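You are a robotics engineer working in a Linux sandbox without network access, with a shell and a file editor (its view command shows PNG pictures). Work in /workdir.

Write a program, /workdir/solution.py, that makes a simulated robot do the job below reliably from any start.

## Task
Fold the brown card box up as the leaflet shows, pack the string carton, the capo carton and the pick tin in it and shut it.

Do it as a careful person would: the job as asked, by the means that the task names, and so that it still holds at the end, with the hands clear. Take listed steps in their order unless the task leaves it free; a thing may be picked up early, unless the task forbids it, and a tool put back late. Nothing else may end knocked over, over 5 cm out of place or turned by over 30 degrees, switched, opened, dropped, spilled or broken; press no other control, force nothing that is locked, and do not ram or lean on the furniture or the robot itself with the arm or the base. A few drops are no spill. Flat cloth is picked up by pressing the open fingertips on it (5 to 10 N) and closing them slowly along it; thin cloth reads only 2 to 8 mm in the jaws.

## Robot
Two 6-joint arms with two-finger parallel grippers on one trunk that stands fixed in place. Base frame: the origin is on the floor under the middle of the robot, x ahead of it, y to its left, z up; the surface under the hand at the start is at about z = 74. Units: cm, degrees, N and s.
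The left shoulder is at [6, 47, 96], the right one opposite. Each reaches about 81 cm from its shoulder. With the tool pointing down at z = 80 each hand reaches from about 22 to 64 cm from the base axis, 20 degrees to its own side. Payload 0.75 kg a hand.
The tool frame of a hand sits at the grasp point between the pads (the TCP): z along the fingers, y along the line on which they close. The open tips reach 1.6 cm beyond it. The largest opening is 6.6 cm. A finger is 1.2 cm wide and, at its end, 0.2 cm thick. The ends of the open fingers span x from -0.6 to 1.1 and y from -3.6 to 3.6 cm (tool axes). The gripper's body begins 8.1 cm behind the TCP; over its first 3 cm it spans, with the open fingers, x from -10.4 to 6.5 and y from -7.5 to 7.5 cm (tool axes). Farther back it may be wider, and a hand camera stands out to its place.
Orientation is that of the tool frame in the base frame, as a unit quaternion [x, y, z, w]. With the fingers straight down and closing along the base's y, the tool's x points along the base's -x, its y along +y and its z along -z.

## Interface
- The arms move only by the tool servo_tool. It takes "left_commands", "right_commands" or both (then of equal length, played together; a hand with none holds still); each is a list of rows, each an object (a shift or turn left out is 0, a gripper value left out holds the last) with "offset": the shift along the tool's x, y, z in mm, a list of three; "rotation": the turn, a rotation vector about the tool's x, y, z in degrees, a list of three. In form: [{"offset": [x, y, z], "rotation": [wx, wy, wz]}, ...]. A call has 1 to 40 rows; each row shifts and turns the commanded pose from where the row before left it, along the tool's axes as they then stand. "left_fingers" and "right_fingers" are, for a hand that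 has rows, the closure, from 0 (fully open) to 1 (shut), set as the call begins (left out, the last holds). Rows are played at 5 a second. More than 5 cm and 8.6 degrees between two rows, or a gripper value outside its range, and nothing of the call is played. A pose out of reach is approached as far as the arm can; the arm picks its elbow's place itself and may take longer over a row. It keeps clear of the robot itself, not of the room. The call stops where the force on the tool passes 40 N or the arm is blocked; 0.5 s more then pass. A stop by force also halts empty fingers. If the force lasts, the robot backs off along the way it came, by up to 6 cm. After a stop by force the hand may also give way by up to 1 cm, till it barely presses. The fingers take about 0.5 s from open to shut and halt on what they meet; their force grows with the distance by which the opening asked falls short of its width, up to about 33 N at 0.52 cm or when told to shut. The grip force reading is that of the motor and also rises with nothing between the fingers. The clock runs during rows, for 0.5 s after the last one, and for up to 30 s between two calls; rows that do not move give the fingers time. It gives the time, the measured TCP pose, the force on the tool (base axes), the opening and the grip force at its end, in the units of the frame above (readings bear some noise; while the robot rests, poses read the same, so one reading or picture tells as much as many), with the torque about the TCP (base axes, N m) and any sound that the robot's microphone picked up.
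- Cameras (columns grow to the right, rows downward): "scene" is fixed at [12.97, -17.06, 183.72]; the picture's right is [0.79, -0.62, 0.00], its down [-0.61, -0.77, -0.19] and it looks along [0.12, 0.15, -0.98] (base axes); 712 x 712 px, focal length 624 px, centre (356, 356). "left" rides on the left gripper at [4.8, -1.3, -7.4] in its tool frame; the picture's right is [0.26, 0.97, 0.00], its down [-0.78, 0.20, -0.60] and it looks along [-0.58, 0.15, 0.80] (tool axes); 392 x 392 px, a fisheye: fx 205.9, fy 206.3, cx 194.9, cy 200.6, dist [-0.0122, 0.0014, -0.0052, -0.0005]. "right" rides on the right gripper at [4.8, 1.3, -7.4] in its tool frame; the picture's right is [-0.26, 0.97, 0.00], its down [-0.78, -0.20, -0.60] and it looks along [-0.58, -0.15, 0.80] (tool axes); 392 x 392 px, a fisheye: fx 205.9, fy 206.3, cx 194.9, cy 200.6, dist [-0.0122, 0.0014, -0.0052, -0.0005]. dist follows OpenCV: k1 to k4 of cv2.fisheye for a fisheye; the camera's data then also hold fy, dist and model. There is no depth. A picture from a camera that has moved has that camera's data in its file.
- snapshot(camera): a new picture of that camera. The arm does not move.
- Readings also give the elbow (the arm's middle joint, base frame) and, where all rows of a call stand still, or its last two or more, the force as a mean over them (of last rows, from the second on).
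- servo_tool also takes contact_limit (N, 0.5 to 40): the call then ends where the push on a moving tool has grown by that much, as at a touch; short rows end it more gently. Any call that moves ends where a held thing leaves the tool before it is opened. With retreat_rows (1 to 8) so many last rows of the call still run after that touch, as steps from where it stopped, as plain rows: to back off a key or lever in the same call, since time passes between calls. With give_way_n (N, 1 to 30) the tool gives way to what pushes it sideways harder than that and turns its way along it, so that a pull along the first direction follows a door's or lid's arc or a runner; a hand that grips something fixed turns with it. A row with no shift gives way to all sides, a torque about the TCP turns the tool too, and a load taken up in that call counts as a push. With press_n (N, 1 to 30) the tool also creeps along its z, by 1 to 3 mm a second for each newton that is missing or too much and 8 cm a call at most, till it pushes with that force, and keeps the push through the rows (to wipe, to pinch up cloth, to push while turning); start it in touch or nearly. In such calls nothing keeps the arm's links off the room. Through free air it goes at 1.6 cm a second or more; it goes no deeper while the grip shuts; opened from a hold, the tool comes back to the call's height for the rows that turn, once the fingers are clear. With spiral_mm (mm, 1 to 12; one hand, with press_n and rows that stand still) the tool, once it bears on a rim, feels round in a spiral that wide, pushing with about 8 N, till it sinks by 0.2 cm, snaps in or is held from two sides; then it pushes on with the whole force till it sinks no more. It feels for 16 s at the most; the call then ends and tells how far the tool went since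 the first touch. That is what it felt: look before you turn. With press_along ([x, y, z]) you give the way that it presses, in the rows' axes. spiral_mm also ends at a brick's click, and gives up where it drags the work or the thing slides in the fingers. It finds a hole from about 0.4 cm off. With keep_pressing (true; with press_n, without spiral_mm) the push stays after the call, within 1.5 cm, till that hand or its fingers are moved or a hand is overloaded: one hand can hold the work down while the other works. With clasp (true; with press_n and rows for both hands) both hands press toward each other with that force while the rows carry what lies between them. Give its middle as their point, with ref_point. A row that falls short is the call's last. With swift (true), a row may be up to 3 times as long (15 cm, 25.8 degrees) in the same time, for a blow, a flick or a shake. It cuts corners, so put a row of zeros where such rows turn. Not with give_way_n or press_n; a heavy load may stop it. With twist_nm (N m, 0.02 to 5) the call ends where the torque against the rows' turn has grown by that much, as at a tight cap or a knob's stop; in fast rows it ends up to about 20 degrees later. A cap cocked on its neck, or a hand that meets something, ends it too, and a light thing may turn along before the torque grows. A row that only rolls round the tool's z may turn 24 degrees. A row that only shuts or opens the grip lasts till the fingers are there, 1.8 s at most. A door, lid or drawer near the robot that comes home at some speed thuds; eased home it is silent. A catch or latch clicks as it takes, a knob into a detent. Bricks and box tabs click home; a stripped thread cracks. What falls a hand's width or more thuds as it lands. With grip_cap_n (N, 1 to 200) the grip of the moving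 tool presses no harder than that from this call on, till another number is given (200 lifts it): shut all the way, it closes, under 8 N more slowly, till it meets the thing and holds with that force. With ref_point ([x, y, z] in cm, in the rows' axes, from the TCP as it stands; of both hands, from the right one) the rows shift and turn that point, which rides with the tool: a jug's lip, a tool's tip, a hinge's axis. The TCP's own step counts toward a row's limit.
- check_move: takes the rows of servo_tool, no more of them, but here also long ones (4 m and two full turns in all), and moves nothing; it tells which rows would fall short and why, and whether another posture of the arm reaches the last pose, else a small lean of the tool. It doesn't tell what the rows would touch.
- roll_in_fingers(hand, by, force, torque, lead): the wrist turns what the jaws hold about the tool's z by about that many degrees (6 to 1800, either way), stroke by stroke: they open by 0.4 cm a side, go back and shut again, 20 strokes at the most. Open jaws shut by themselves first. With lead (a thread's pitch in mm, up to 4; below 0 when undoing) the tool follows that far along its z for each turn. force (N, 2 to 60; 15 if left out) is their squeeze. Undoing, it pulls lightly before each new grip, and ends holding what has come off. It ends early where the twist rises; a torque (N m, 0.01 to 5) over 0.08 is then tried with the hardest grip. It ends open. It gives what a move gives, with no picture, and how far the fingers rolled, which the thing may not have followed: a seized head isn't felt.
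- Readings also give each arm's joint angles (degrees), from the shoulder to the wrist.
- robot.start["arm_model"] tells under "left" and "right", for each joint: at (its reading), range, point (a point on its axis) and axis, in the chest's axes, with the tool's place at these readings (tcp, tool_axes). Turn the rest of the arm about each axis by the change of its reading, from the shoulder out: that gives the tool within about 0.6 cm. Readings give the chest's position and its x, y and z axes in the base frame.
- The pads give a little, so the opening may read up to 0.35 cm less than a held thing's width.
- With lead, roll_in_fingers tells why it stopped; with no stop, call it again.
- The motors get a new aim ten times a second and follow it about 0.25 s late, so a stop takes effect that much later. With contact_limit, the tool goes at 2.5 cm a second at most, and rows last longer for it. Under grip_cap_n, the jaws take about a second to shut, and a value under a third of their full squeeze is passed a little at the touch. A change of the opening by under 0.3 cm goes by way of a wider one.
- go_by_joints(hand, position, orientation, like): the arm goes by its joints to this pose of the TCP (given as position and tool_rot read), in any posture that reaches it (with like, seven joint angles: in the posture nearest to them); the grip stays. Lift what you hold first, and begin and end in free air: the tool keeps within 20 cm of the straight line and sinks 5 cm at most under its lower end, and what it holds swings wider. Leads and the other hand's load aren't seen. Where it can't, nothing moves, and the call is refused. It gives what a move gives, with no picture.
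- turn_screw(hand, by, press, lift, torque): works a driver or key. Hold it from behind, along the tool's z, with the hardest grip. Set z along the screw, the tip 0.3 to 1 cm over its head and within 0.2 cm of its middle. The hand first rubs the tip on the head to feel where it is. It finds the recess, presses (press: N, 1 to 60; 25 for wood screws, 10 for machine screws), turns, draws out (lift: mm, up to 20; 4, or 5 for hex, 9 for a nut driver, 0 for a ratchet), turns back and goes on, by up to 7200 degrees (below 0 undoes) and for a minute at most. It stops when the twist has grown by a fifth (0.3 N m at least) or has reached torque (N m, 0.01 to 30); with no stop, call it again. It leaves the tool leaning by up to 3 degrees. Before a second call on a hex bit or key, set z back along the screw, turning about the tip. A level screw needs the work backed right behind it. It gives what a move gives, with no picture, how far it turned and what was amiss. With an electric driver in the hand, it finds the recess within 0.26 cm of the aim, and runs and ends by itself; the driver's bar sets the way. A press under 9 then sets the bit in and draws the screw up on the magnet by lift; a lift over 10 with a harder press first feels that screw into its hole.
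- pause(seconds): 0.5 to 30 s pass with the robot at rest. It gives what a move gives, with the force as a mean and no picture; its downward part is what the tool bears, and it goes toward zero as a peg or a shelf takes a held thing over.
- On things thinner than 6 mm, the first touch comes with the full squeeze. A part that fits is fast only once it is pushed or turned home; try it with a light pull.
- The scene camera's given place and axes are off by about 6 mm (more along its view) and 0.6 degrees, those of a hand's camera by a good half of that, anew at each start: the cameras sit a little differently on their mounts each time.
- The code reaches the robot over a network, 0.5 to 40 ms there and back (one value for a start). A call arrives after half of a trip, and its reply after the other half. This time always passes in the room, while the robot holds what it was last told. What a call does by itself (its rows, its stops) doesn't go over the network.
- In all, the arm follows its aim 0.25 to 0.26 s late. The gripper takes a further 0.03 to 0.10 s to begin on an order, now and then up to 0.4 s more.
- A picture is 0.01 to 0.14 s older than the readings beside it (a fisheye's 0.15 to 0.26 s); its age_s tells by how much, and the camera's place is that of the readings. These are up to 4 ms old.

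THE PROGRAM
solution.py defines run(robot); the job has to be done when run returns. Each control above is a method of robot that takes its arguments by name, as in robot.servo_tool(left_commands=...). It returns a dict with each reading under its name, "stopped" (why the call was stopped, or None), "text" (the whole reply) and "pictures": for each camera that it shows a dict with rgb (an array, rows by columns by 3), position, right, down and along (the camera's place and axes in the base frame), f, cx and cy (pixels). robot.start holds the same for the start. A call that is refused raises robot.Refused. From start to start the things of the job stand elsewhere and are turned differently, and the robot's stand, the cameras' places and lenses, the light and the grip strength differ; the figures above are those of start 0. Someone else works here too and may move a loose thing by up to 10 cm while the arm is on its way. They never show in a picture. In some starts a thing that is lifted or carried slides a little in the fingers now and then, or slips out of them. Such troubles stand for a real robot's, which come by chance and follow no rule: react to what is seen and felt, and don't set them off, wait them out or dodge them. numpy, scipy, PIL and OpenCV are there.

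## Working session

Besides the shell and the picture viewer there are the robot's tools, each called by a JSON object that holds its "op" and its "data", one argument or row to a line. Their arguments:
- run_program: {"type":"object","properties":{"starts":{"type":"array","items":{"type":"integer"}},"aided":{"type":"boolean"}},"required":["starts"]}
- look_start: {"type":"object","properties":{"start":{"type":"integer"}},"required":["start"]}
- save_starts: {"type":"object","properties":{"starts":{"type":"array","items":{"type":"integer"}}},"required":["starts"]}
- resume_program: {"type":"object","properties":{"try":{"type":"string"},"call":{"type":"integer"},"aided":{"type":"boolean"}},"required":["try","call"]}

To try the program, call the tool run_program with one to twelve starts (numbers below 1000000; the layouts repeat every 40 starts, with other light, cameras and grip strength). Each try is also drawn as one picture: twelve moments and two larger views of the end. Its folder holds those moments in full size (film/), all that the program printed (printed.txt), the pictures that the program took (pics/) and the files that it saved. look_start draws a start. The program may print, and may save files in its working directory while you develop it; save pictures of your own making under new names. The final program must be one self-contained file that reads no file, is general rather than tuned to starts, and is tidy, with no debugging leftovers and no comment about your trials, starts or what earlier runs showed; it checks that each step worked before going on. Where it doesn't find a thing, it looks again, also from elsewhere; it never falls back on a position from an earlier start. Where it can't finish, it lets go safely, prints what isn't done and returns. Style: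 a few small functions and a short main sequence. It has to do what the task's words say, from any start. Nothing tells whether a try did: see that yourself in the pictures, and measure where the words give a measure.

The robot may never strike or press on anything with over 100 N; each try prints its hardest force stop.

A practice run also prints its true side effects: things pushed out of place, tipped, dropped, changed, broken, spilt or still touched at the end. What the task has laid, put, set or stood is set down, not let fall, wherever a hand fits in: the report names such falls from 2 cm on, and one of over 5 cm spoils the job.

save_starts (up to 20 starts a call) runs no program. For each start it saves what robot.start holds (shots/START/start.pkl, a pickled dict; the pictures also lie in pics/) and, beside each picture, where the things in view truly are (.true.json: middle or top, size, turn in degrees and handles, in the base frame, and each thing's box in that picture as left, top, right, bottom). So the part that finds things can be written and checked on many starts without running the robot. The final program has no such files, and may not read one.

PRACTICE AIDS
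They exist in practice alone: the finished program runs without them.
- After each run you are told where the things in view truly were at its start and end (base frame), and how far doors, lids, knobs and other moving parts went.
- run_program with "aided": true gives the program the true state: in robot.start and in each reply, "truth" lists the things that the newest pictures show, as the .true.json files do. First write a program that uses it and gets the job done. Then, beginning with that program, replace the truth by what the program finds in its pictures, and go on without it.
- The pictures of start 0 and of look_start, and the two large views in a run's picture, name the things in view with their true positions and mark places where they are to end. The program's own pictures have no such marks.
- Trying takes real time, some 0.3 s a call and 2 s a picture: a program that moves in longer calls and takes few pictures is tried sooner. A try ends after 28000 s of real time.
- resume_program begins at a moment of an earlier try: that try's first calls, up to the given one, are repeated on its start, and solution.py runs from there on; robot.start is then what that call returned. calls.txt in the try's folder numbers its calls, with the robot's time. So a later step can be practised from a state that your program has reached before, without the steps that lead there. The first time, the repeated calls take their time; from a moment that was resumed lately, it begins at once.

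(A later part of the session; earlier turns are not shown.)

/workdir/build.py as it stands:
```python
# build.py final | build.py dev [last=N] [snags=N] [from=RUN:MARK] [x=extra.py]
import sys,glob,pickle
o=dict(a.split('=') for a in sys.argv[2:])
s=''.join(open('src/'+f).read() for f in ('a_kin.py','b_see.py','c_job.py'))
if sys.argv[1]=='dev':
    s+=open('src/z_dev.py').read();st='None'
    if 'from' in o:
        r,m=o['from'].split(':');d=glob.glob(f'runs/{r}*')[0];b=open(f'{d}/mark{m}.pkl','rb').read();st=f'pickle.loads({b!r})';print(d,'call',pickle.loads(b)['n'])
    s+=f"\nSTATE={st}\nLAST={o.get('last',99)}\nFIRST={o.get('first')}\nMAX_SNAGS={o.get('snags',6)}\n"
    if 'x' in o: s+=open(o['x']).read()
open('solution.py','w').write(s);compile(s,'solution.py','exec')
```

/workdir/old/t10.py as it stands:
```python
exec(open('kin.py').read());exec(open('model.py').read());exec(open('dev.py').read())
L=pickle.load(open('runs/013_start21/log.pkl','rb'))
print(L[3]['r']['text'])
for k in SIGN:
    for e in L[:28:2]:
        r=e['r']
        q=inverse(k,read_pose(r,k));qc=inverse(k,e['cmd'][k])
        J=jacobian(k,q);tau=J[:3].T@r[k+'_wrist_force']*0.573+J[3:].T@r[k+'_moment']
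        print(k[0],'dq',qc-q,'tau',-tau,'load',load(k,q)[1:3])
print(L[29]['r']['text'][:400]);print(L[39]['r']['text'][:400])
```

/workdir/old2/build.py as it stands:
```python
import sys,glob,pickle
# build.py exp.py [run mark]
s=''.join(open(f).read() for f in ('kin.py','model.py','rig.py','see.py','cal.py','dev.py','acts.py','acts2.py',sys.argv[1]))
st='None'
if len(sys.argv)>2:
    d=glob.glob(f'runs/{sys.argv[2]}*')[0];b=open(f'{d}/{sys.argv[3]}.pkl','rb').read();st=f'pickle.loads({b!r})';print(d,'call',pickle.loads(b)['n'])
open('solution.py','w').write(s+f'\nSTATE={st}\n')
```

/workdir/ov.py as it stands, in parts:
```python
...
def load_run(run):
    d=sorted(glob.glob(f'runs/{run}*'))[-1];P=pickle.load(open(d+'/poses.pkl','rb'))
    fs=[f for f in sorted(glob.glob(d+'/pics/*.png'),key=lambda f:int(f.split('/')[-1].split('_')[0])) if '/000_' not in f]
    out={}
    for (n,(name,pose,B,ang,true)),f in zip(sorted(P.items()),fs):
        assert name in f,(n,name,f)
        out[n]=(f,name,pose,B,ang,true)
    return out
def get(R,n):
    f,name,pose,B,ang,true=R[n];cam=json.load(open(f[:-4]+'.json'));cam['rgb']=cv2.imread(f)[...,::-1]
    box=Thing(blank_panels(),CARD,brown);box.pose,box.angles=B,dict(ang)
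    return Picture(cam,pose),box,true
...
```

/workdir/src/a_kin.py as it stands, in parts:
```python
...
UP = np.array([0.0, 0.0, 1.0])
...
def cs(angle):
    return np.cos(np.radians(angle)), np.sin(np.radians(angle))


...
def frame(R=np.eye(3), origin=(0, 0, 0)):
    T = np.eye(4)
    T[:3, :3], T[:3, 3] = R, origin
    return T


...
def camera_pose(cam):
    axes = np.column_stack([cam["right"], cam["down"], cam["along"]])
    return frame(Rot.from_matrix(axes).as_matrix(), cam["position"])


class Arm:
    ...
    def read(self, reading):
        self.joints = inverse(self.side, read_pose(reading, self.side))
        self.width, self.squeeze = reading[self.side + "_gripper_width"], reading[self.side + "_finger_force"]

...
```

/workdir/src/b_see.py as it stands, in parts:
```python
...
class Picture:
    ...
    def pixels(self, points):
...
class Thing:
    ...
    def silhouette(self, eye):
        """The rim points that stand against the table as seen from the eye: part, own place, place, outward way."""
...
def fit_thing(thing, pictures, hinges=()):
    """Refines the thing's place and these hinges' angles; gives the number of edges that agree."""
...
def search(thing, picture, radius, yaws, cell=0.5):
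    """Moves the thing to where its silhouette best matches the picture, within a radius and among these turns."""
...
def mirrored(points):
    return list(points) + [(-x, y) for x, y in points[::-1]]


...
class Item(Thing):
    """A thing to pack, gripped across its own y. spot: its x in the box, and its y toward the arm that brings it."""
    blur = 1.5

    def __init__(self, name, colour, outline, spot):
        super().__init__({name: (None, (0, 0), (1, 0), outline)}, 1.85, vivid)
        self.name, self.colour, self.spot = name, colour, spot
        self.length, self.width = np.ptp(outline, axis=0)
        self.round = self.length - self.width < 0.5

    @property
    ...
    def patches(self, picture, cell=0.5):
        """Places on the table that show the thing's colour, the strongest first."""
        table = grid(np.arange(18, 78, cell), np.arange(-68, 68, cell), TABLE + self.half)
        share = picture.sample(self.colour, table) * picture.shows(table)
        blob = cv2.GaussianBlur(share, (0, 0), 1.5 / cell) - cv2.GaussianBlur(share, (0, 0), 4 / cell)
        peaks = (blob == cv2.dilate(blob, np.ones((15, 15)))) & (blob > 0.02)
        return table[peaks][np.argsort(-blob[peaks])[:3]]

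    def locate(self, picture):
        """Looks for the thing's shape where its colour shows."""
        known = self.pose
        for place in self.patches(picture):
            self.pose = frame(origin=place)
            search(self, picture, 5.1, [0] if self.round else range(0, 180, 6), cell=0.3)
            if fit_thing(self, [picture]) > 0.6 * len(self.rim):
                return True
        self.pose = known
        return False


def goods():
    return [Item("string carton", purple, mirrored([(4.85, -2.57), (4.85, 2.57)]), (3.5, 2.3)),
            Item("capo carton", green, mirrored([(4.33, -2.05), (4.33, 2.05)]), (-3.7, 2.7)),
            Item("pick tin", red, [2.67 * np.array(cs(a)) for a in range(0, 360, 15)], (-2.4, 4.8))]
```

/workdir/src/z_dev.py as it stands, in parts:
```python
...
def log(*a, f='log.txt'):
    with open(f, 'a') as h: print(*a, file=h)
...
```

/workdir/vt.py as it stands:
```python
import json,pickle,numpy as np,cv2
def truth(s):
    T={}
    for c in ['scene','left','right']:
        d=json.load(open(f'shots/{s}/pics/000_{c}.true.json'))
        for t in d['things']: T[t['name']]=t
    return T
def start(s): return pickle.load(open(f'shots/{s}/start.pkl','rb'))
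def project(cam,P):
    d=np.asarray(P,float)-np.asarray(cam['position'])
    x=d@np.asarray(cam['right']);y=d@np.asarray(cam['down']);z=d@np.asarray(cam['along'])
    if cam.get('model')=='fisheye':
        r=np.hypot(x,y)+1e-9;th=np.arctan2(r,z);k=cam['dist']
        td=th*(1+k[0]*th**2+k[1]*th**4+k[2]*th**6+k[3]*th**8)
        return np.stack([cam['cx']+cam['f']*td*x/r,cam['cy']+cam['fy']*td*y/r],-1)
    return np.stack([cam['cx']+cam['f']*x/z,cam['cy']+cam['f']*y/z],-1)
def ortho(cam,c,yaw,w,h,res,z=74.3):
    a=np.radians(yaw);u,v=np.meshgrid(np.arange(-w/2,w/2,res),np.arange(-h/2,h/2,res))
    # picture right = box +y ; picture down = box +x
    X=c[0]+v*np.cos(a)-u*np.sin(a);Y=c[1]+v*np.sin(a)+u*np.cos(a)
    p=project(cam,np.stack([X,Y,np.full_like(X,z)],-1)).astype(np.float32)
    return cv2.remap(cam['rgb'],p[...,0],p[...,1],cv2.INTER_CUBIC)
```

```bash
cd /workdir && sed -n 400,740p src/c_job.py; cat t13.py t15.py t10.py
```

```text
        (c, s), r = cs(a), length - 1.1
        if a < 90:
            u, h = (length - 0.25) * c + CARD / 2 * s, max(0.6, length * s - 1.1 - 0.3 * c)
        else:
            u, h = r * c + CARD / 2 * s, r * s - CARD / 2 * c
        return stance(arm, H, u + back, h, 0, JAW, tilt), force * a * H[:3, :3] @ [-s, 0, c]
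    (H, length), trim = crease(job.box, name), arm.trim
    job.move({arm: [at(0, 0.8)]}, pace=1.5)
    job.move({arm: [at(a) for a in (0, 15, 25, 35, *range(45, int(angle), 15), angle)]}, pace=0.7, wait=0.4)
    job.settle(arm)
    job.move({arm: [(arm.aim, arm.push)]}, wait=4)
    arm.trim = trim
    job.move({arm: [at(a, 0, 0) for a in range(int(angle), 90, -15)] + [at(90, 2.5, 0)]}, pace=1.5)
    job.rise(arm, by=4)


FOLDS = {  # station, the holding fingertips' spot and lean, the pushing hand's tilt, least and wanted angle
    "far side": ("close", (2, 5.5), 25, 25, 82, 88),
    "near side": ("middle", (-2, 5.5), 25, 25, 82, 88),
    "far wing": ("middle", (2.5, 16), -38, 25, 88, 93),
    "near wing": ("turned", (2.5, 16), -38, 25, 88, 93),
    "flap": ("turned", (2.5, 16), -38, 0, 55, 66)}
KEEPS = 0.585


def fold_up(job, name):
    """Folds a side, a wing or the flap so far over that it springs back to the wanted angle."""
    station, spot, lean, tilt, least, wanted = FOLDS[name]
    box, arm = job.box, job.lead if "side" in name else job.rear
    shift_box(job, station)
    angle = wanted / KEEPS
    for _ in range(3):
        if box.angles[name] < 13:
            prise(job, arm, name)
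        H, length = crease(box, name)
        job.travel({arm: stance(arm, H, length + 0.8, 8, 0, JAW, tilt)}, jaws={arm: 2 * JAW})
        hold(job, job.other(arm), (*spot, CARD / 2), lean)
        confirm(job, arm)
        push_over(job, arm, name, angle, tilt)
        box.angles.update({name: wanted}, **{ear: -17 for ear, part in box.parts.items() if part[0] == name})
        gauge(job, arm, name)
        if box.angles[name] >= least:
            return
        if box.angles[name] > 0.75 * wanted:
            angle = min(168, angle + (wanted - box.angles[name]) / KEEPS)
    raise Snag(f"the {name} doesn't stay up")


def gauge(job, arm, name):
    """Measures a panel's angle from above the panel that it hangs on."""
    job.rise(job.other(arm))
    row = -4 if arm is job.lead else 26
    job.travel({arm: job.at(0, row, 12, 0, (0, np.sign(row))), job.other(arm): job.other(arm).home}, wait=0.2)
    look(job, arm, [{name: a} for a in range(0, 112, 4)])


def ear_grip(box, name, angle):
    s, e = np.sign(box.parts[name][3][0])
    upright = frame(np.array([[0, 0, s], [e, 0, 0], [0, 1, 0]]), (*box.parts[name][1], 0))
    return hand(box.frames(**{name: angle})[name] @ upright, (4.3, 0, 3.2), (-s, 0), (-8, 0))


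def turn_ear(job, arm, name):
    """Grips an ear from above and turns it about its crease."""
    def card_held():
        expect(0.06 < arm.width < 0.6, f"the {name} isn't in the jaws")
    box, start = job.box, max(0, job.box.angles[name])
    job.travel({arm: shifted(ear_grip(box, name, start), 5 * UP)}, jaws={arm: 2 * JAW}, wait=0.2)
    confirm(job, arm)
    job.move({arm: [ear_grip(box, name, start)]}, pace=1.5)
    job.settle(arm)
    job.grip(arm, 0, 20)
    card_held()
    job.move({arm: [ear_grip(box, name, a) for a in np.linspace(start, 152 if "front" in name else 156, 11)]}, pace=1.5, wait=6)
    card_held()
    job.move({arm: [ear_grip(box, name, a) for a in (135, 120, 105, 90)]}, pace=1.5)
    job.grip(arm, 2.5, wait=0.4)
    job.rise(arm, by=5)
    box.angles[name] = 88


def fold_ears(job, end):
    """Turns both ears at one end of the box inward."""
    shift_box(job, "middle")
    if end == "front":
        arm, spot, lean = job.lead, (0, 17.5, CARD / 2), 12
    else:
        arm, spot, lean = job.rear, (0, -17, CARD / 2), -12
    hold(job, job.other(arm), spot, lean, 12)
    for name in (f"far {end} ear", f"near {end} ear"):
        if job.box.angles[name] < 80:
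            turn_ear(job, arm, name)
    job.rise(job.other(arm))


def astride(job, arm, u, h, lean, finger=0, push=(0, 0)):
    """A pose across the front wall's crease, leaning outward, and the push that goes with it."""
    H, _ = crease(job.box, "front")
    return stance(arm, H, u, h, -lean, finger), H[:3, :3] @ [push[0], 0, push[1]]


def on_arc(job, arm, radius, angle, lean, finger=0, force=2):
    c, s = cs(angle)
    return astride(job, arm, radius * c, radius * s, lean, finger, (-force * s, force * c))


def scoop_front(job, arm):
    """Lifts the front wall from under its rim, so far that it stays slanting."""
    job.travel({arm: astride(job, arm, 13, 0.5, 45)[0]}, jaws={arm: 0})
    arc = ((10.8, 2), (10.3, 12), (9.7, 28), (9, 45), (8.6, 65), (8.4, 85))
    job.move({arm: [on_arc(job, arm, *point, 45) for point in arc]}, pace=0.8, wait=1)
    job.move({arm: [on_arc(job, arm, *point, 45, force=0) for point in ((8.6, 60), (9, 35), (14, 25), (15, 50))]}, pace=2)


def crease_inner_wall(job, arm):
    """Grips the inner wall and bends its own crease. Else the top strip would take the bend and the tabs hit the floor."""
    def at(front, slope, along=2.4, force=0):
        (c, s), way = cs(front), np.array(cs(slope))
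        T, push = astride(job, arm, *(5.97 * np.array([c, s]) + along * way), 90 - slope, 0, (force * s, -force * c))
        return shifted(T, 5 * job.box.pose[:3, 0]), push
    front, slope = job.box.angles["front"], sum(job.box.angles[name] for name in LOCKED)
    job.move({arm: [at(front, slope, 8)]}, jaws={arm: 2 * JAW})
    job.move({arm: [at(front, slope)]}, pace=1.5)
    job.settle(arm, 0.25)
    job.grip(arm, 0, 28)
    expect(0.04 < arm.width < 0.6, "the inner wall isn't in the jaws")
    job.move({arm: [at(*point, force=3.5) for point in np.linspace((front - 5, slope + 10), (6, 123), 8)]}, pace=1.2, wait=3)
    job.move({arm: [at(20, 105), at(35, 105)]}, pace=1.5)
    job.grip(arm, 3, wait=0.4)
    job.move({arm: [at(35, 105, 7), astride(job, arm, 11, 10, 30)]})
    job.box.angles.update(front=35, top=5, inner=66)


# The hand's lean, the outer fingertip's height and the opening, stage by stage.
ROLL = ((40, 4.2, 4.8), (25, 4, 4.5), (10, 3.3, 4.1), (4, 2.6, 3.6), (0, 1.8, 3.1), (0, 1.5, 2.4), (0, 1.5, 1.6), (0, 1.5, 0))
LOCKED = {"front": 90, "top": 80, "inner": 100}
SLANTING = [{"front": a, "top": top, "inner": inner}
            for a in range(0, 66, 6) for top, inner in ((0, 0), (0, 18), (5, 66), (40, 66))]


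def roll_over_ears(job, arm):
    """Stands the front wall up with the outer finger, rolls the inner wall down with the other and clamps the two."""
    arc = [on_arc(job, arm, 4.2, a, 60, 2.5) for a in np.linspace(job.box.angles["front"] - 10, 84, 6)]
    job.move({arm: [shifted(arc[0][0], -6 * job.box.pose[:3, 1])]}, jaws={arm: 5})
    job.move({arm: arc}, pace=0.8, wait=0.6)
    for lean, h, width in ROLL:
        with suppress(Slip):
            job.move({arm: [astride(job, arm, 0.35, h, lean, max(width, 0.9) / 2, (-3, -2))]},
                     pace=0.8, jaws={arm: width}, grip_cap_n=20)
    job.grip(arm, 0, 20)
    job.box.angles.update(LOCKED)
    expect(0.7 < arm.width < 1.5, "the front wall isn't in the jaws")
    arm.stay()
    job.move({arm: [(arm.aim, -11 * UP)]}, wait=0.4, jaws={arm: 0}, grip_cap_n=7)


def press_tabs_home(job, arm):
    """Presses on the inner edge of the clamped wall's top till the tabs are heard."""
    def top(y, z):
        return job.at(7, y, z, 25, (0, 1))
    job.heard = ""
    job.rise(arm, by=7)
    job.move({arm: [top(0.4, 9), top(-7, 7.2)]}, pace=2)
    for y in (-8.05, -7.8, -8.3):
        confirm(job, arm)
        job.move({arm: [top(y, 6.6)]})
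        job.settle(arm)
        for force in (3, 12, 19, 25, 30):
            job.move({arm: [(top(y, 5.5), -force * UP)]}, pace=0.4, wait=0.4)
            if "click" in job.heard or not near(arm.pose, arm.aim, 1.2, 10):
                break
        job.rise(arm, by=1.5)
        if "click" in job.heard:
            break
    job.move({arm: [top(0.4, 10), arm.home]})


def close_front(job):
    """Raises the front wall and rolls it over till its tabs click into the floor."""
    box, lead = job.box, job.lead
    shift_box(job, "middle")
    look(job, lead, SLANTING)
    if box.angles["front"] < 8 and box.angles["inner"] < 12:
        prise(job, lead, "inner")
    job.travel({lead: astride(job, lead, 13, 9, 0)[0]}, jaws={lead: 2 * JAW})
    hold(job, job.rear, (0, 4.5, CARD / 2), 34)
    confirm(job, lead)
    if box.angles["front"] < 22:
        scoop_front(job, lead)
        job.grip(lead, 2 * JAW, wait=0.4)
        look(job, lead, SLANTING)
        expect(box.angles["front"] > 22, "the front wall doesn't stay lifted")
    if box.angles["inner"] < 45:
        crease_inner_wall(job, lead)
    roll_over_ears(job, lead)
    press_tabs_home(job, job.rear)
    job.grip(lead, 2 * JAW, wait=0.6)
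    job.rise(lead, by=7)
    job.withdraw()
    look(job, lead, [LOCKED] + SLANTING)
    expect("click" in job.heard and box.angles["front"] > 80, "the front wall's tabs aren't locked")


# ---------------------------------------------------------------- the lid

LID_STATES = [{"back": back, "lid": lid} for back in range(0, 70, 6) for lid in range(0, back + 13, 6)]


def lift_by_wing(job, arm):
    def wing(back, up=0):
        return hand(job.box.frames(back=back, lid=back / 6)["lid"], (9.2, 24, 2.2 + up), (0, 1), (0, 35))
    job.travel({arm: wing(0, 4)}, jaws={arm: 4})
    job.settle(arm)
    job.move({arm: [wing(0)]}, pace=1.5)
    job.grip(arm, 0, 15)
    expect(0.06 < arm.width < 0.6, "the lid's wing isn't in the jaws")
    job.move({arm: [wing(a) for a in range(5, 61, 5)]}, pace=1.5, wait=3)
    job.move({arm: [wing(a) for a in (50, 40, 30, 22)]}, pace=2)
    job.grip(arm, 2.5, wait=0.4)
    job.move({arm: [wing(22, 6), job.at(0, 36, 18, 30)]})


def raise_lid(job):
    """Lifts the lid by a wing and then pushes it over from behind, so that the back wall and the lid stay up."""
    def behind(back, lid, along):
        return job.at(*apply(np.linalg.inv(box.pose) @ box.frames(back=back, lid=lid)["lid"], (0, 13.96 + along, -0.3)), 50)
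    box, rear = job.box, job.rear
    job.withdraw()
    look(job, job.lead, LID_STATES)
    hold(job, job.lead, (0, -8.45, 5.5), -35, 8, (0, -1))
    confirm(job, rear)
    if box.angles["back"] < 18:
        lift_by_wing(job, rear)
        look(job, rear, LID_STATES)
        expect(box.angles["back"] > 12, "the back wall doesn't stay lifted")
    job.move({rear: [job.at(0, 38, 14, 35), job.at(0, 34, 1.2, 50)]}, jaws={rear: 0})
    job.move({rear: [behind(*w) for w in ((3, 1, 14.5), (20, 10, 14.5), (35, 22, 14), (50, 35, 11), (62, 48, 8),
                                          (75, 58, 6), (84, 65, 6))]}, pace=1, wait=4)
    job.move({rear: [job.at(0, 15, 9, 50), job.at(0, 24, 12, 50)]}, pace=2)
    job.rise(job.lead, by=0.7)
    job.move({job.lead: [job.at(0, -14, 9, -35, (0, -1))]})
    job.withdraw()
    box.angles.update(back=50, lid=28)
    look(job, job.lead, LID_STATES)
    expect(box.angles["back"] > 38, "the lid doesn't stay up")


def tuck_flap(job):
    """One hand brings the lid down with both fingertips while the other steers the flap in behind the front wall."""
    def over(y, z=7.0, force=0):
        return job.at(0, y, z, 42, finger=-2.8), -force * UP

    def ahead(y, z, force=0):
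        return job.at(0, y, z, -55), force * job.box.pose[:3, 1]
    lead, rear = job.lead, job.rear
    job.move({lead: [ahead(-14, 9), ahead(-11, 2.5)], rear: [over(24, 12), over(14)]}, jaws={lead: 0, rear: 5.6})
    confirm(job, lead)
    job.move({lead: [ahead(-9, 2.5)]}, pace=1)
    job.move({rear: [over(7), over(4.5, 7, 1.5)]}, pace=1)
    job.settle(rear)
    job.move({lead: [ahead(-14, 3.5), ahead(-14, 11)]}, wait=0.2)
    job.box.angles.update(back=90, lid=68)
    confirm(job, lead)
    for point in ((-9.7, 10.2), (-8.9, 9.3, 1), (-7.8, 8.65, 2), (-6.7, 8.45, 3)):
        job.move({lead: [ahead(*point)]}, pace=1)
    for z, point in ((6.6, (-6.4, 7.4, 3)), (6.15, (-6.7, 6.4, 3))):
        job.move({rear: [over(4.4, z, 2)], lead: [ahead(*point)]}, pace=0.7)
    job.move({lead: [ahead(-11, 8)]}, pace=1)
    job.move({lead: [ahead(-11, 11), job.at(0, -6, 11, -35)]})
    for z, force in ((7, 1), (6, 2), (5.45, 3), (5.45, 7)):
        job.move({lead: [(job.at(0, -6, z, -35), -force * UP)]}, pace=0.5)
    job.move({rear: [over(8, 9)]}, wait=6)


SHUT = {"back": 88, "lid": 92}


def shut_lid(job):
    """Shuts the lid with its wings and flap inside the walls."""
    job.withdraw()
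    look(job, job.lead, LID_STATES)
    tuck_flap(job)
    job.rise(job.lead, by=6)
    job.withdraw(wait=3)
    job.box.angles.update(SHUT)
    look(job, job.lead, [SHUT] + [{"back": back, "lid": lid} for back in range(46, 89, 6) for lid in range(44, 81, 6)])
    expect(job.box.angles["back"] + job.box.angles["lid"] > 174, "the lid doesn't stay shut")


# ---------------------------------------------------------------- the whole job

def back_off(job):
    """Opens the jaws and draws both hands out the way their fingers point."""
    for arm in job.arms:
        arm.stay()
        with suppress(Snag):
            job.grip(arm, 2 * JAW if arm.width > 0.1 else 0, wait=0.6)
        for _ in range(5):
            if apply(arm.pose, TIP)[2] < TABLE + 9:
                arm.stay()
                with suppress(Snag):
                    job.move({arm: [shifted(arm.aim, 2 * (UP - arm.aim[:3, 2]))]}, pace=1.5)
    for arm in job.arms:
        with suppress(Snag):
            job.travel({arm: arm.home})
        with suppress(job.robot.Refused):
            job.swing(arm, arm.home)


def attempt(job, step, *args):
    for _ in range(5):
        try:
            return step(job, *args)
        except (Snag, job.robot.Refused) as snag:
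            trouble = snag
            back_off(job)
    raise Unfinished(trouble)


def plan(job):
    return [(calibrate,), (make_room,),
            (fold_up, "far side"), (fold_up, "near side"), (fold_ears, "front"), (fold_ears, "back"), (close_front,),
            (fold_up, "far wing"), (fold_up, "near wing"), (fold_up, "flap"),
            *((pack, item) for item in job.goods), (raise_lid,), (shut_lid,)]


def run(robot):
    job = Job(robot)
    try:
        for step in plan(job):
            attempt(job, *step)
    except Unfinished as trouble:
        print(f"The box isn't packed and shut: {trouble}.")
# items on brown: tint trial on run pictures
import sys
exec(open('ov.py').read().split("if __name__")[0])
def unbrown(r,g,b):
    top=np.maximum(np.maximum(r,g),b)
    return 100*np.log(np.maximum(2*top-np.minimum(np.minimum(r,g),b)-4*np.maximum(0,np.minimum(r,g)-b),0)+30)
for run,ns in (('064_start1',(461,467,468,469,470)),('064_start32',(485,487,488,518,520,521,545,547,548))):
    R=load_run(run)
    for n in ns:
        if n not in R: continue
        p,box,_=get(R,n);o=f'{run} {n} {R[n][1]} '
        for it in goods():
            for tint in (vivid,):
                it.tint=tint;ok=it.locate(p)
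                o+=f'{it.name[:4]}/{tint.__name__[0]}:'+(f'{it.place.round(1)}{heading(it.pose[:,0]):.0f} ' if ok else '- ')
        print(o)
import sys
exec(open('ov.py').read().split("if __name__")[0])
import re
for run in sys.argv[1:]:
    R=load_run(run);d=sorted(glob.glob(f'runs/{run}*'))[-1]
    for l in open(d+'/log.txt'):
        m=re.match(r'(\d+) locate (\w+ \w+) (\w+) (\w+)',l)
        if m:
            p,box,_=get(R,int(m[1]));it=[i for i in goods() if i.name==m[2]][0];ok=it.locate(p)
            print(m[1],m[2][:4],m[3],m[4],'->',ok,(f'{it.place[:2]} {fit_thing(it,[p])/len(it.rim):.2f}' if ok else ''),l.strip()[m.end():m.end()+22])
import time,sys
for f in ('src/a_kin.py','src/b_see.py'): exec(open(f).read())
from vt import truth,start
np.set_printoptions(precision=1,suppress=True,linewidth=200)
t0=time.time()
for s in range(40):
    S=start(s);T=truth(s);o=f'{s:2d}'
    for it in goods():
        t=T[it.name];o+=' |'
        for c in ('scene','left' if t['centre'][1]>0 else 'right'):
            P=Picture(S['pictures'][c],camera_pose(S['pictures'][c]))
            if it.locate(P):
                e=np.linalg.norm(it.pose[:2,3]-t['centre'][:2]);a=(heading(it.pose[:,0])-t['yaw']+90)%180-90
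                o+=f" {'**' if e>5 else ''}{e:.1f}"+('' if it.round else f"/{a:.0f}")+f"({fit_thing(it,[P])/len(it.rim):.2f})"
            else: o+=' -' if P.shows(np.array(t['centre'])) else ' out'
    print(o)
print(time.time()-t0)
```

```bash
cd /workdir && cat > t16.py <<'EOF'
# item finder: sizes x heights
import sys,re
exec(open('ov.py').read().split("if __name__")[0])
def mk(name,g,th):
    c={'string carton':purple,'capo carton':green,'pick tin':red}[name]
    o={'string carton':mirrored([(4.75+g,-2.5-g),(4.75+g,2.5+g)]),'capo carton':mirrored([(4.25+g,-2-g),(4.25+g,2+g)]),'pick tin':[(2.6+g)*np.array(cs(a)) for a in range(0,360,15)]}[name]
    it=Item(name,c,o,(0,0)); it.half=th/2; return it
def best(it,p,fl):
    out=[]
    for place in it.patches(p):
        it.pose=frame(origin=place+fl*UP)
        search(it,p,5.1,[0] if it.round else range(0,180,6),cell=0.3)
        out.append((fit_thing(it,[p])/len(it.rim),it.place[:2].copy()))
    return out
cases=[]
for run in ('064_start1','064_start32'):
    R=load_run(run);d=sorted(glob.glob(f'runs/{run}*'))[-1]
    for l in open(d+'/log.txt'):
        m=re.match(r'(\d+) locate (\w+ \w+) (\w+) (\w+)',l)
        if m: cases.append((run,R,int(m[1]),m[2],m[4]))
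    for n in {'064_start1':(461,467,468,469,470),'064_start32':(485,487,488,518,520,521,545,547,548)}[run]:
        if n in R: cases.append((run,R,n,'string carton','box?'))
for run,R,n,name,was in cases:
    p,box,_=get(R,n);o=f'{run[9:]} {n} {R[n][1]} {name[:4]} {was}: '
    for g,th,fl in ((0,1.7,0),(0,1.7,.28),(.04,1.75,0),(.04,1.75,.14),(.1,1.85,0)):
        b=best(mk(name,g,th),p,fl)
        o+=' | '+' '.join(f'{s:.2f}' for s,_ in b)
    print(o, b[0][1].round(1) if b else '')
EOF
python3 t16.py; python3 - <<'EOF'
import sys; sys.path.insert(0,'/workdir')
from vt import truth
for s in (0,1,5,32):
    T=truth(s)
    print(s,[(k,T[k].get('size'),T[k]['centre'][2]) for k in ('string carton','capo carton','pick tin')])
EOF
```

```text
1 53 scene stri False:  | 0.52 | 0.53 | 0.50 | 0.47 | 0.48 [ 35.7 -42.6]
1 54 left stri False:  |  |  |  |  |  
1 55 right stri False:  | 0.71 0.72 | 0.62 0.62 | 0.52 0.52 | 0.52 0.50 | 0.50 0.50 [ 35.1 -43. ]
1 57 scene stri False:  | 0.59 0.57 | 0.53 0.52 | 0.50 0.50 | 0.50 0.50 | 0.50 0.50 [ 35.3 -43. ]
1 58 left stri False:  |  |  |  |  |  
1 59 right stri True:  | 1.00 1.00 | 1.00 1.00 | 1.00 1.00 | 1.00 1.00 | 1.00 1.00 [ 35.  -42.2]
1 61 scene capo True:  | 0.68 0.68 | 0.68 0.68 | 0.68 0.68 | 0.68 0.68 | 0.70 0.70 [ 63.  -31.1]
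1 61 scene pick False:  |  |  |  |  |  
1 62 left pick True:  | 1.00 | 1.00 | 0.96 | 0.92 | 0.92 [44.7 35.7]
1 64 left pick True:  | 0.92 | 1.00 | 1.00 | 1.00 | 0.71 [44.7 35.7]
1 446 scene stri False:  | 0.48 | 0.48 | 0.47 | 0.45 | 0.43 [ 35.4 -43. ]
1 447 left stri False:  |  |  |  |  |  
1 448 right stri True:  | 0.76 0.76 | 0.67 0.67 | 0.55 0.55 | 0.50 0.53 | 0.48 0.48 [ 35.3 -42.9]
1 450 right stri True:  | 1.00 1.00 | 0.95 0.91 | 1.00 1.00 | 0.88 0.84 | 0.50 0.50 [ 35.1 -42.3]
1 468 scene stri True:  | 0.97 | 1.00 | 0.97 | 0.95 | 0.93 [35.7 -2.5]
1 471 right stri True:  | 0.62 | 0.90 | 0.91 | 0.90 | 1.00 [35.5 -2.4]
1 488 scene stri True:  | 1.00 | 0.97 | 0.97 | 0.97 | 0.91 [35.7 -2.4]
1 491 right stri True:  | 0.64 | 0.86 | 0.93 | 0.91 | 0.97 [35.5 -2.2]
1 509 scene stri True:  | 1.00 | 0.97 | 0.95 | 0.95 | 0.93 [36.1 -2.6]
1 512 right stri True:  | 0.71 | 0.79 | 0.86 | 0.95 | 0.98 [35.9 -2.5]
1 532 scene stri True:  | 0.98 | 0.98 | 0.98 | 0.97 | 0.95 [35.7 -2.7]
1 535 right stri True:  | 0.62 | 0.84 | 0.88 | 0.93 | 1.00 [35.6 -2.5]
1 461 right stri box?:  | 0.50 | 0.53 | 0.48 | 0.53 | 0.88 [35.5 -2.4]
1 468 scene stri box?:  | 0.97 | 1.00 | 0.97 | 0.95 | 0.93 [35.7 -2.5]
1 469 left stri box?:  | 0.72 | 0.78 | 0.78 | 0.78 | 0.76 [35.8 -3.9]
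32 53 scene stri True:  | 1.00 1.00 | 1.00 1.00 | 1.00 1.00 | 1.00 1.00 | 0.50 0.50 [ 35.8 -41.3]
32 53 scene capo True:  | 1.00 | 1.00 | 1.00 | 1.00 | 0.52 [ 50.2 -27.7]
32 53 scene pick True:  | 1.00 | 1.00 | 1.00 | 1.00 | 0.96 [30.3 34.1]
32 56 right capo True:  | 1.00 | 1.00 | 1.00 | 0.96 | 0.76 [ 50.2 -27.7]
32 473 scene stri True:  | 1.00 1.00 | 1.00 1.00 | 1.00 1.00 | 1.00 1.00 | 0.50 0.50 [ 35.8 -41.3]
32 475 right stri True:  | 1.00 | 1.00 | 1.00 | 0.98 | 0.60 [ 35.9 -41.2]
32 487 scene capo True:  | 1.00 1.00 | 1.00 1.00 | 1.00 1.00 | 1.00 1.00 | 0.50 0.50 [ 51.  -41.4]
32 490 right capo True:  | 1.00 | 1.00 | 1.00 | 1.00 | 0.76 [ 50.9 -41.2]
32 505 scene capo True:  | 1.00 | 1.00 | 1.00 | 0.98 | 0.50 [ 45.3 -35.5]
32 508 right capo True:  | 0.88 | 1.00 | 1.00 | 0.92 | 0.78 [ 45.3 -35.4]
32 532 scene pick True:  | 1.00 | 1.00 | 1.00 | 1.00 | 1.00 [30.3 34.1]
32 534 left pick True:  | 1.00 | 0.96 | 0.96 | 0.92 | 0.58 [30.3 34.5]
32 485 right stri box?:  | 0.57 0.52 | 0.86 0.59 | 0.84 0.59 | 0.66 0.67 | 0.66 0.76 [35.3 -2.6]
32 487 scene stri box?:  | 0.52 0.50 | 0.53 0.53 | 0.69 | 0.67 | 0.66 [35.3 -2.3]
32 488 left stri box?:  | 0.59 | 0.60 | 0.60 | 0.60 | 0.64 [35.6 -4.3]
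32 518 right stri box?:  | 0.71 0.74 | 0.83 0.79 | 0.74 0.79 | 0.71 0.67 | 0.66 0.66 [34.9 -0.3]
32 520 scene stri box?:  | 0.45 0.48 0.52 | 0.53 0.48 0.52 | 0.40 0.52 0.50 | 0.36 0.50 0.50 | 0.43 0.59 0.60 [34.9 -1.4]
32 521 left stri box?:  |  |  |  |  |  
32 545 left stri box?:  | 0.36 | 0.41 | 0.38 | 0.45 | 0.60 [35.3 -1.2]
32 547 scene stri box?:  | 0.47 0.48 | 0.48 0.52 | 0.41 0.55 | 0.41 0.57 | 0.48 0.48 [35.3 -2.4]
32 548 left stri box?:  |  |  |  |  |  
0 [('string carton', [9.5, 5.0, 1.7], 74.8), ('capo carton', [8.5, 4.0, 1.7], 74.8), ('pick tin', [5.2, 5.2, 1.7], 74.8)]
1 [('string carton', [9.5, 5.0, 1.7], 74.8), ('capo carton', [8.5, 4.0, 1.7], 74.8), ('pick tin', [5.2, 5.2, 1.7], 74.8)]
5 [('string carton', [9.5, 5.0, 1.7], 74.8), ('capo carton', [8.5, 4.0, 1.7], 74.8), ('pick tin', [5.2, 5.2, 1.7], 74.8)]
32 [('string carton', [9.5, 5.0, 1.7], 74.8), ('capo carton', [8.5, 4.0, 1.7], 74.8), ('pick tin', [5.2, 5.2, 1.7], 74.8)]
```

```bash
cd /workdir && python3 - <<'EOF'
import re
s=open('src/b_see.py').read()
s=s.replace("outline)}, 1.85, vivid)","outline)}, 1.75, vivid)").replace("blur = 1.5","blur = 2.0")
s=s.replace("[(4.85, -2.57), (4.85, 2.57)]","[(4.78, -2.53), (4.78, 2.53)]").replace("[(4.33, -2.05), (4.33, 2.05)]","[(4.28, -2.03), (4.28, 2.03)]").replace("2.67 * np","2.63 * np")
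open('src/b_see.py','w').write(s)
EOF
python3 t15.py 064_start1 064_start32; python3 t13.py; python3 t10.py
```

```text
53 stri scene False -> False  
54 stri left False -> False  
55 stri right False -> True [ 35.05 -42.89] 0.71 
57 stri scene False -> True [ 35.27 -42.88] 0.72 
58 stri left False -> False  
59 stri right True -> True [ 35.03 -42.17] 1.00  [ 35.05 -42.17  74.85
61 capo scene True -> True [ 63.08 -31.25] 0.68  [ 63.11 -31.25  74.85
61 pick scene False -> False  
62 pick left True -> True [44.77 35.66] 1.00  [44.81 35.67 74.85] 0
64 pick left True -> True [44.82 35.75] 1.00  [44.84 35.74 74.85] 0
446 stri scene False -> False  
447 stri left False -> False  
448 stri right True -> True [ 35.28 -42.78] 0.84  [ 35.31 -42.63  74.85
450 stri right True -> True [ 35.05 -42.14] 1.00  [ 35.05 -42.15  74.85
468 stri scene True -> True [35.64 -2.54] 1.00  [35.65 -2.54 74.85] 6
471 stri right True -> True [35.44 -2.36] 0.97  [35.44 -2.33 74.85] 7
488 stri scene True -> True [35.63 -2.4 ] 1.00  [35.62 -2.4  74.85] 6
491 stri right True -> True [35.4  -2.22] 0.95  [35.4  -2.2  74.85] 6
509 stri scene True -> True [36.05 -2.67] 1.00  [35.99 -2.67 74.85] 6
512 stri right True -> True [35.81 -2.45] 0.88  [35.79 -2.44 74.85] 7
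532 stri scene True -> True [35.64 -2.67] 1.00  [35.68 -2.67 74.85] 6
535 stri right True -> True [35.46 -2.53] 0.98  [35.46 -2.44 74.85] 7
53 stri scene True -> True [ 35.76 -41.39] 1.00  [ 35.77 -41.38  74.85
53 capo scene True -> True [ 50.15 -27.86] 1.00  [ 50.15 -27.84  74.85
53 pick scene True -> True [30.36 34.31] 1.00  [30.37 34.35 74.85] 0
56 capo right True -> True [ 50.2  -27.66] 1.00  [ 50.21 -27.66  74.85
473 stri scene True -> True [ 35.76 -41.39] 1.00  [ 35.77 -41.39  74.85
475 stri right True -> True [ 35.89 -41.1 ] 1.00  [ 35.88 -41.11  74.85
487 capo scene True -> True [ 50.88 -41.49] 1.00  [ 50.91 -41.48  74.85
490 capo right True -> True [ 50.88 -41.21] 1.00  [ 50.9  -41.2   74.85
505 capo scene True -> True [ 45.14 -35.54] 1.00  [ 45.19 -35.54  74.85
508 capo right True -> True [ 45.23 -35.36] 1.00  [ 45.24 -35.4   74.85
532 pick scene True -> True [30.36 34.3 ] 1.00  [30.37 34.36 74.85] 0
534 pick left True -> True [30.25 34.51] 1.00  [30.3  34.49 74.85] 0
064_start1 461 right stri/v:[35.4 -2.3 74.9]7 capo/v:- pick/v:- 
064_start1 468 scene stri/v:[35.6 -2.5 74.9]6 capo/v:[ 63.1 -31.2  74.9]102 pick/v:- 
064_start1 469 left stri/v:[35.7 -3.9 74.9]7 capo/v:- pick/v:[39.  40.9 74.9]-0 
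064_start32 485 right stri/v:[35.3 -2.7 74.9]6 capo/v:- pick/v:- 
064_start32 487 scene stri/v:[35.4 -2.2 74.9]3 capo/v:[ 50.9 -41.5  74.9]-0 pick/v:[30.3 34.3 74.9]-0 
064_start32 488 left stri/v:[35.5 -4.2 74.9]7 capo/v:- pick/v:[30.4 34.3 74.9]-0 
064_start32 518 right stri/v:[34.8 -0.4 74.9]7 capo/v:[35.2  3.3 74.9]7 pick/v:- 
064_start32 520 scene stri/v:[35.4  3.2 74.9]7 capo/v:[34.8  3.4 74.9]6 pick/v:[30.4 34.3 74.9]-0 
064_start32 521 left stri/v:- capo/v:[35.5  2.5 74.9]6 pick/v:- 
064_start32 545 left stri/v:- capo/v:[35.9  2.6 74.9]6 pick/v:[43.3  4.3 74.9]0 
064_start32 547 scene stri/v:[35.9  2.1 74.9]6 capo/v:[35.4  2.4 74.9]6 pick/v:[43.1  4.3 74.9]0 
064_start32 548 left stri/v:- capo/v:- pick/v:[43.3  3.5 74.9]0 
 0 | 0.2/-0(0.97) 3.5/-2(0.71) | 0.4/1(0.66) 4.4/-0(0.60) | 0.5(1.00) 3.8(1.00)
 1 | 1.0/0(0.64) 1.2/4(0.95) | 1.1/-0(0.86) 1.4/3(1.00) | 1.7(1.00) -
 2 | 1.0/-1(0.88) 0.3/1(1.00) | - 1.6/1(0.92) | 0.9(1.00) -
 3 | - **5.2/2(0.62) | - - | 0.8(1.00) 2.1(1.00)
 4 | 2.6/1(0.66) - | 2.1/0(0.94) 2.7/-1(0.84) | - 1.4(1.00)
 5 | 0.8/1(0.67) 1.8/-3(1.00) | 1.0/1(0.90) 3.3/-2(0.58) | 1.3(1.00) 1.3(1.00)
 6 | - 1.1/-2(0.81) | - 0.9/-1(0.98) | 1.1(0.92) 0.1(1.00)
 7 | 0.8/0(0.66) 1.1/-4(0.81) | - 0.2/-4(1.00) | 1.0(0.83) 4.7(1.00)
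 8 | 1.1/1(1.00) 3.9/8(0.62) | 1.2/3(1.00) 2.9/8(1.00) | 2.1(0.83) 1.9(1.00)
 9 | 2.2/-1(0.64) 2.3/1(0.79) | 2.2/1(0.64) 1.0/4(0.90) | - -
10 | 0.4/-0(0.81) - | 0.5/-0(0.64) 1.2/2(0.84) | 0.6(1.00) 2.5(1.00)
11 | 1.6/-2(0.91) - | 1.6/0(0.64) - | - 1.1(1.00)
12 | 1.6/1(1.00) 0.9/-1(1.00) | - 1.8/-2(0.90) | 1.8(0.96) 2.7(1.00)
13 | - - | - 4.4/-3(0.64) | 0.8(1.00) 1.2(1.00)
14 | 1.6/-0(0.98) 2.1/-0(1.00) | 2.4/1(0.50) 1.6/0(1.00) | 0.8(0.79) 1.8(0.96)
15 | - - | 1.3/1(0.66) 1.8/1(0.66) | 0.2(0.96) 1.6(1.00)
16 | - - | 0.6/-0(0.82) - | 0.8(1.00) -
17 | 1.4/0(0.67) 2.0/3(0.88) | 1.7/1(0.72) 0.7/4(0.82) | 1.1(0.96) 4.2(0.92)
18 | - - | - 1.1/2(0.64) | 1.9(0.88) 4.3(1.00)
19 | 1.1/1(0.98) 1.3/0(0.66) | 1.1/1(0.72) - | 1.7(1.00) 3.4(1.00)
20 | 1.2/0(0.76) - | 1.4/-1(0.78) 1.9/-4(0.82) | - 3.1(1.00)
21 | 0.8/-1(0.67) - | 1.1/-1(1.00) 0.9/3(0.82) | 4.1(1.00) 1.4(1.00)
22 | 1.7/-0(0.78) 4.3/3(0.90) | 1.9/-0(0.88) 2.5/1(0.94) | 1.9(1.00) **5.0(0.71)
23 | 0.9/-0(0.81) - | 0.7/1(0.62) 2.7/-1(0.62) | 1.0(1.00) 1.9(1.00)
24 | 1.4/1(1.00) - | 1.0/0(1.00) 3.7/-5(0.68) | - 2.9(1.00)
25 | 2.4/-1(0.79) 2.0/-5(1.00) | - - | 0.7(1.00) 4.7(0.92)
26 | - - | 0.8/-0(0.70) 1.8/-3(0.94) | - 2.2(0.71)
27 | - 1.3/0(0.64) | 1.1/2(0.62) - | 0.8(1.00) 0.3(0.96)
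28 | 1.2/-0(0.62) - | - 1.3/2(0.62) | 0.3(1.00) 1.7(1.00)
29 | 1.0/-1(1.00) 3.4/2(1.00) | 1.6/0(0.90) **14.9/-71(0.92) | 1.5(0.83) 0.5(1.00)
30 | 1.0/1(0.79) 1.5/1(0.79) | 1.0/1(0.94) 1.4/2(1.00) | 0.9(1.00) 1.3(0.96)
31 | - 3.1/-3(0.78) | 1.3/-17(0.70) - | 0.9(1.00) 0.7(0.79)
32 | 1.5/-0(0.84) - | 2.1/0(0.98) 1.5/1(0.98) | 2.2(1.00) 0.3(1.00)
33 | 1.3/-0(0.69) 1.5/1(1.00) | 1.1/3(0.90) 2.3/2(1.00) | 1.5(1.00) -
34 | - 1.3/5(0.81) | - 3.5/6(0.78) | 2.1(1.00) 1.0(1.00)
35 | 2.4/0(0.79) 2.1/-1(0.81) | - 1.2/-1(0.62) | 1.5(1.00) -
36 | 1.1/-0(0.84) 2.4/3(0.81) | - 2.2/2(0.72) | 0.7(0.92) 2.5(1.00)
37 | 1.4/-0(0.83) 1.9/-2(1.00) | - - | - -
38 | 1.5/0(0.81) 2.4/0(0.90) | - 3.0/0(0.62) | 1.4(1.00) -
39 | - 1.2/1(0.81) | - 1.2/1(1.00) | 0.5(0.79) 0.9(1.00)
46.38594651222229
```

```bash
cd /workdir && cat > t17.py <<'EOF'
import time,sys
for f in ('src/a_kin.py','src/b_see.py'): exec(open(f).read())
from vt import truth,start
s=29;S=start(s);T=truth(s)
P=Picture(S['pictures']['right'],camera_pose(S['pictures']['right']))
it=goods()[1];print(it.patches(P),it.locate(P),it.place,{k:(T[k]['centre'],T[k]['yaw']) for k in ('string carton','capo carton')})
im=cv2.resize(S['pictures']['right']['rgb'][...,::-1].copy(),None,fx=2,fy=2)
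for u in P.pixels(it.silhouette(P.eye)[2]): cv2.circle(im,tuple((2*u+.5).astype(int)),1,(0,0,255),-1)
cv2.imwrite('v/a.png',im)
EOF
python3 t17.py
```

```text
[[ 52.    -16.     74.875]] True [ 52.59667188 -23.24863077  74.875     ] {'string carton': ([54.3, -20.3, 74.8], -81.0), 'capo carton': ([52.0, -8.4, 74.8], 165.0)}
```

View /workdir/v/a.png

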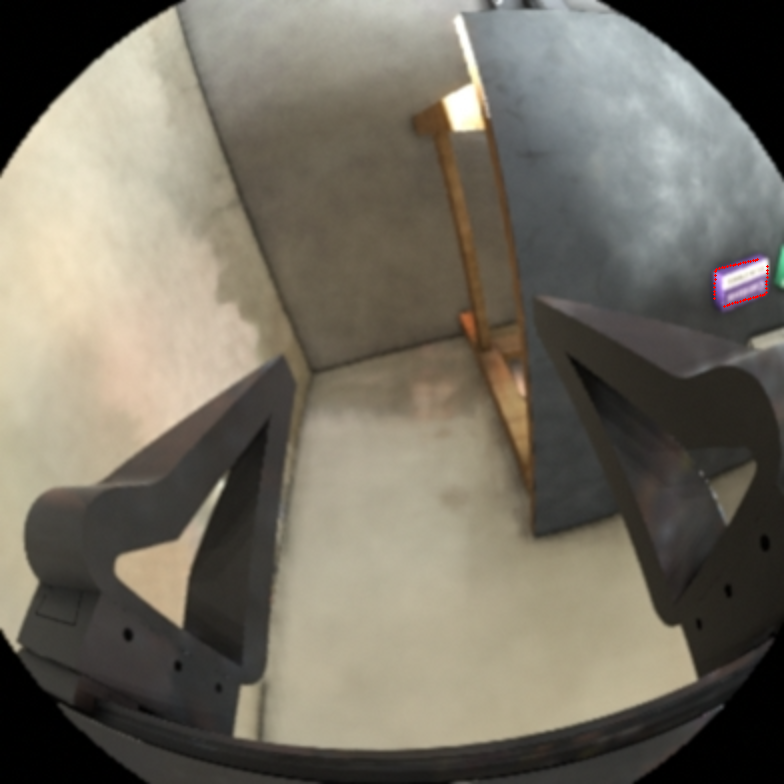

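```bash
cd /workdir && python3 - <<'EOF'
s=open('src/b_see.py').read()
s=s.replace("""            if fit_thing(self, [picture]) > 0.6 * len(self.rim):
                return True""","""            if fit_thing(self, [picture]) > 0.6 * len(self.rim) and np.linalg.norm(self.place - place) < self.length / 2 + 1.2:
                return True""")
open('src/b_see.py','w').write(s)
EOF
python3 t17.py; python3 t15.py 064_start1 064_start32 | awk '{print $1,$2,$3,$4,$6}' | tr '\n' ';'; python3 build.py dev snags=4
```

```text
[[ 52.    -16.     74.875]] False [38.     0.    74.875] {'string carton': ([54.3, -20.3, 74.8], -81.0), 'capo carton': ([52.0, -8.4, 74.8], 165.0)}
53 stri scene False False;54 stri left False False;55 stri right False True;57 stri scene False True;58 stri left False False;59 stri right True True;61 capo scene True True;61 pick scene False False;62 pick left True True;64 pick left True True;446 stri scene False False;447 stri left False False;448 stri right True True;450 stri right True True;468 stri scene True True;471 stri right True True;488 stri scene True True;491 stri right True True;509 stri scene True True;512 stri right True True;532 stri scene True True;535 stri right True True;53 stri scene True True;53 capo scene True True;53 pick scene True True;56 capo right True True;473 stri scene True True;475 stri right True True;487 capo scene True True;490 capo right True True;505 capo scene True True;508 capo right True True;532 pick scene True True;534 pick left True True;
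```

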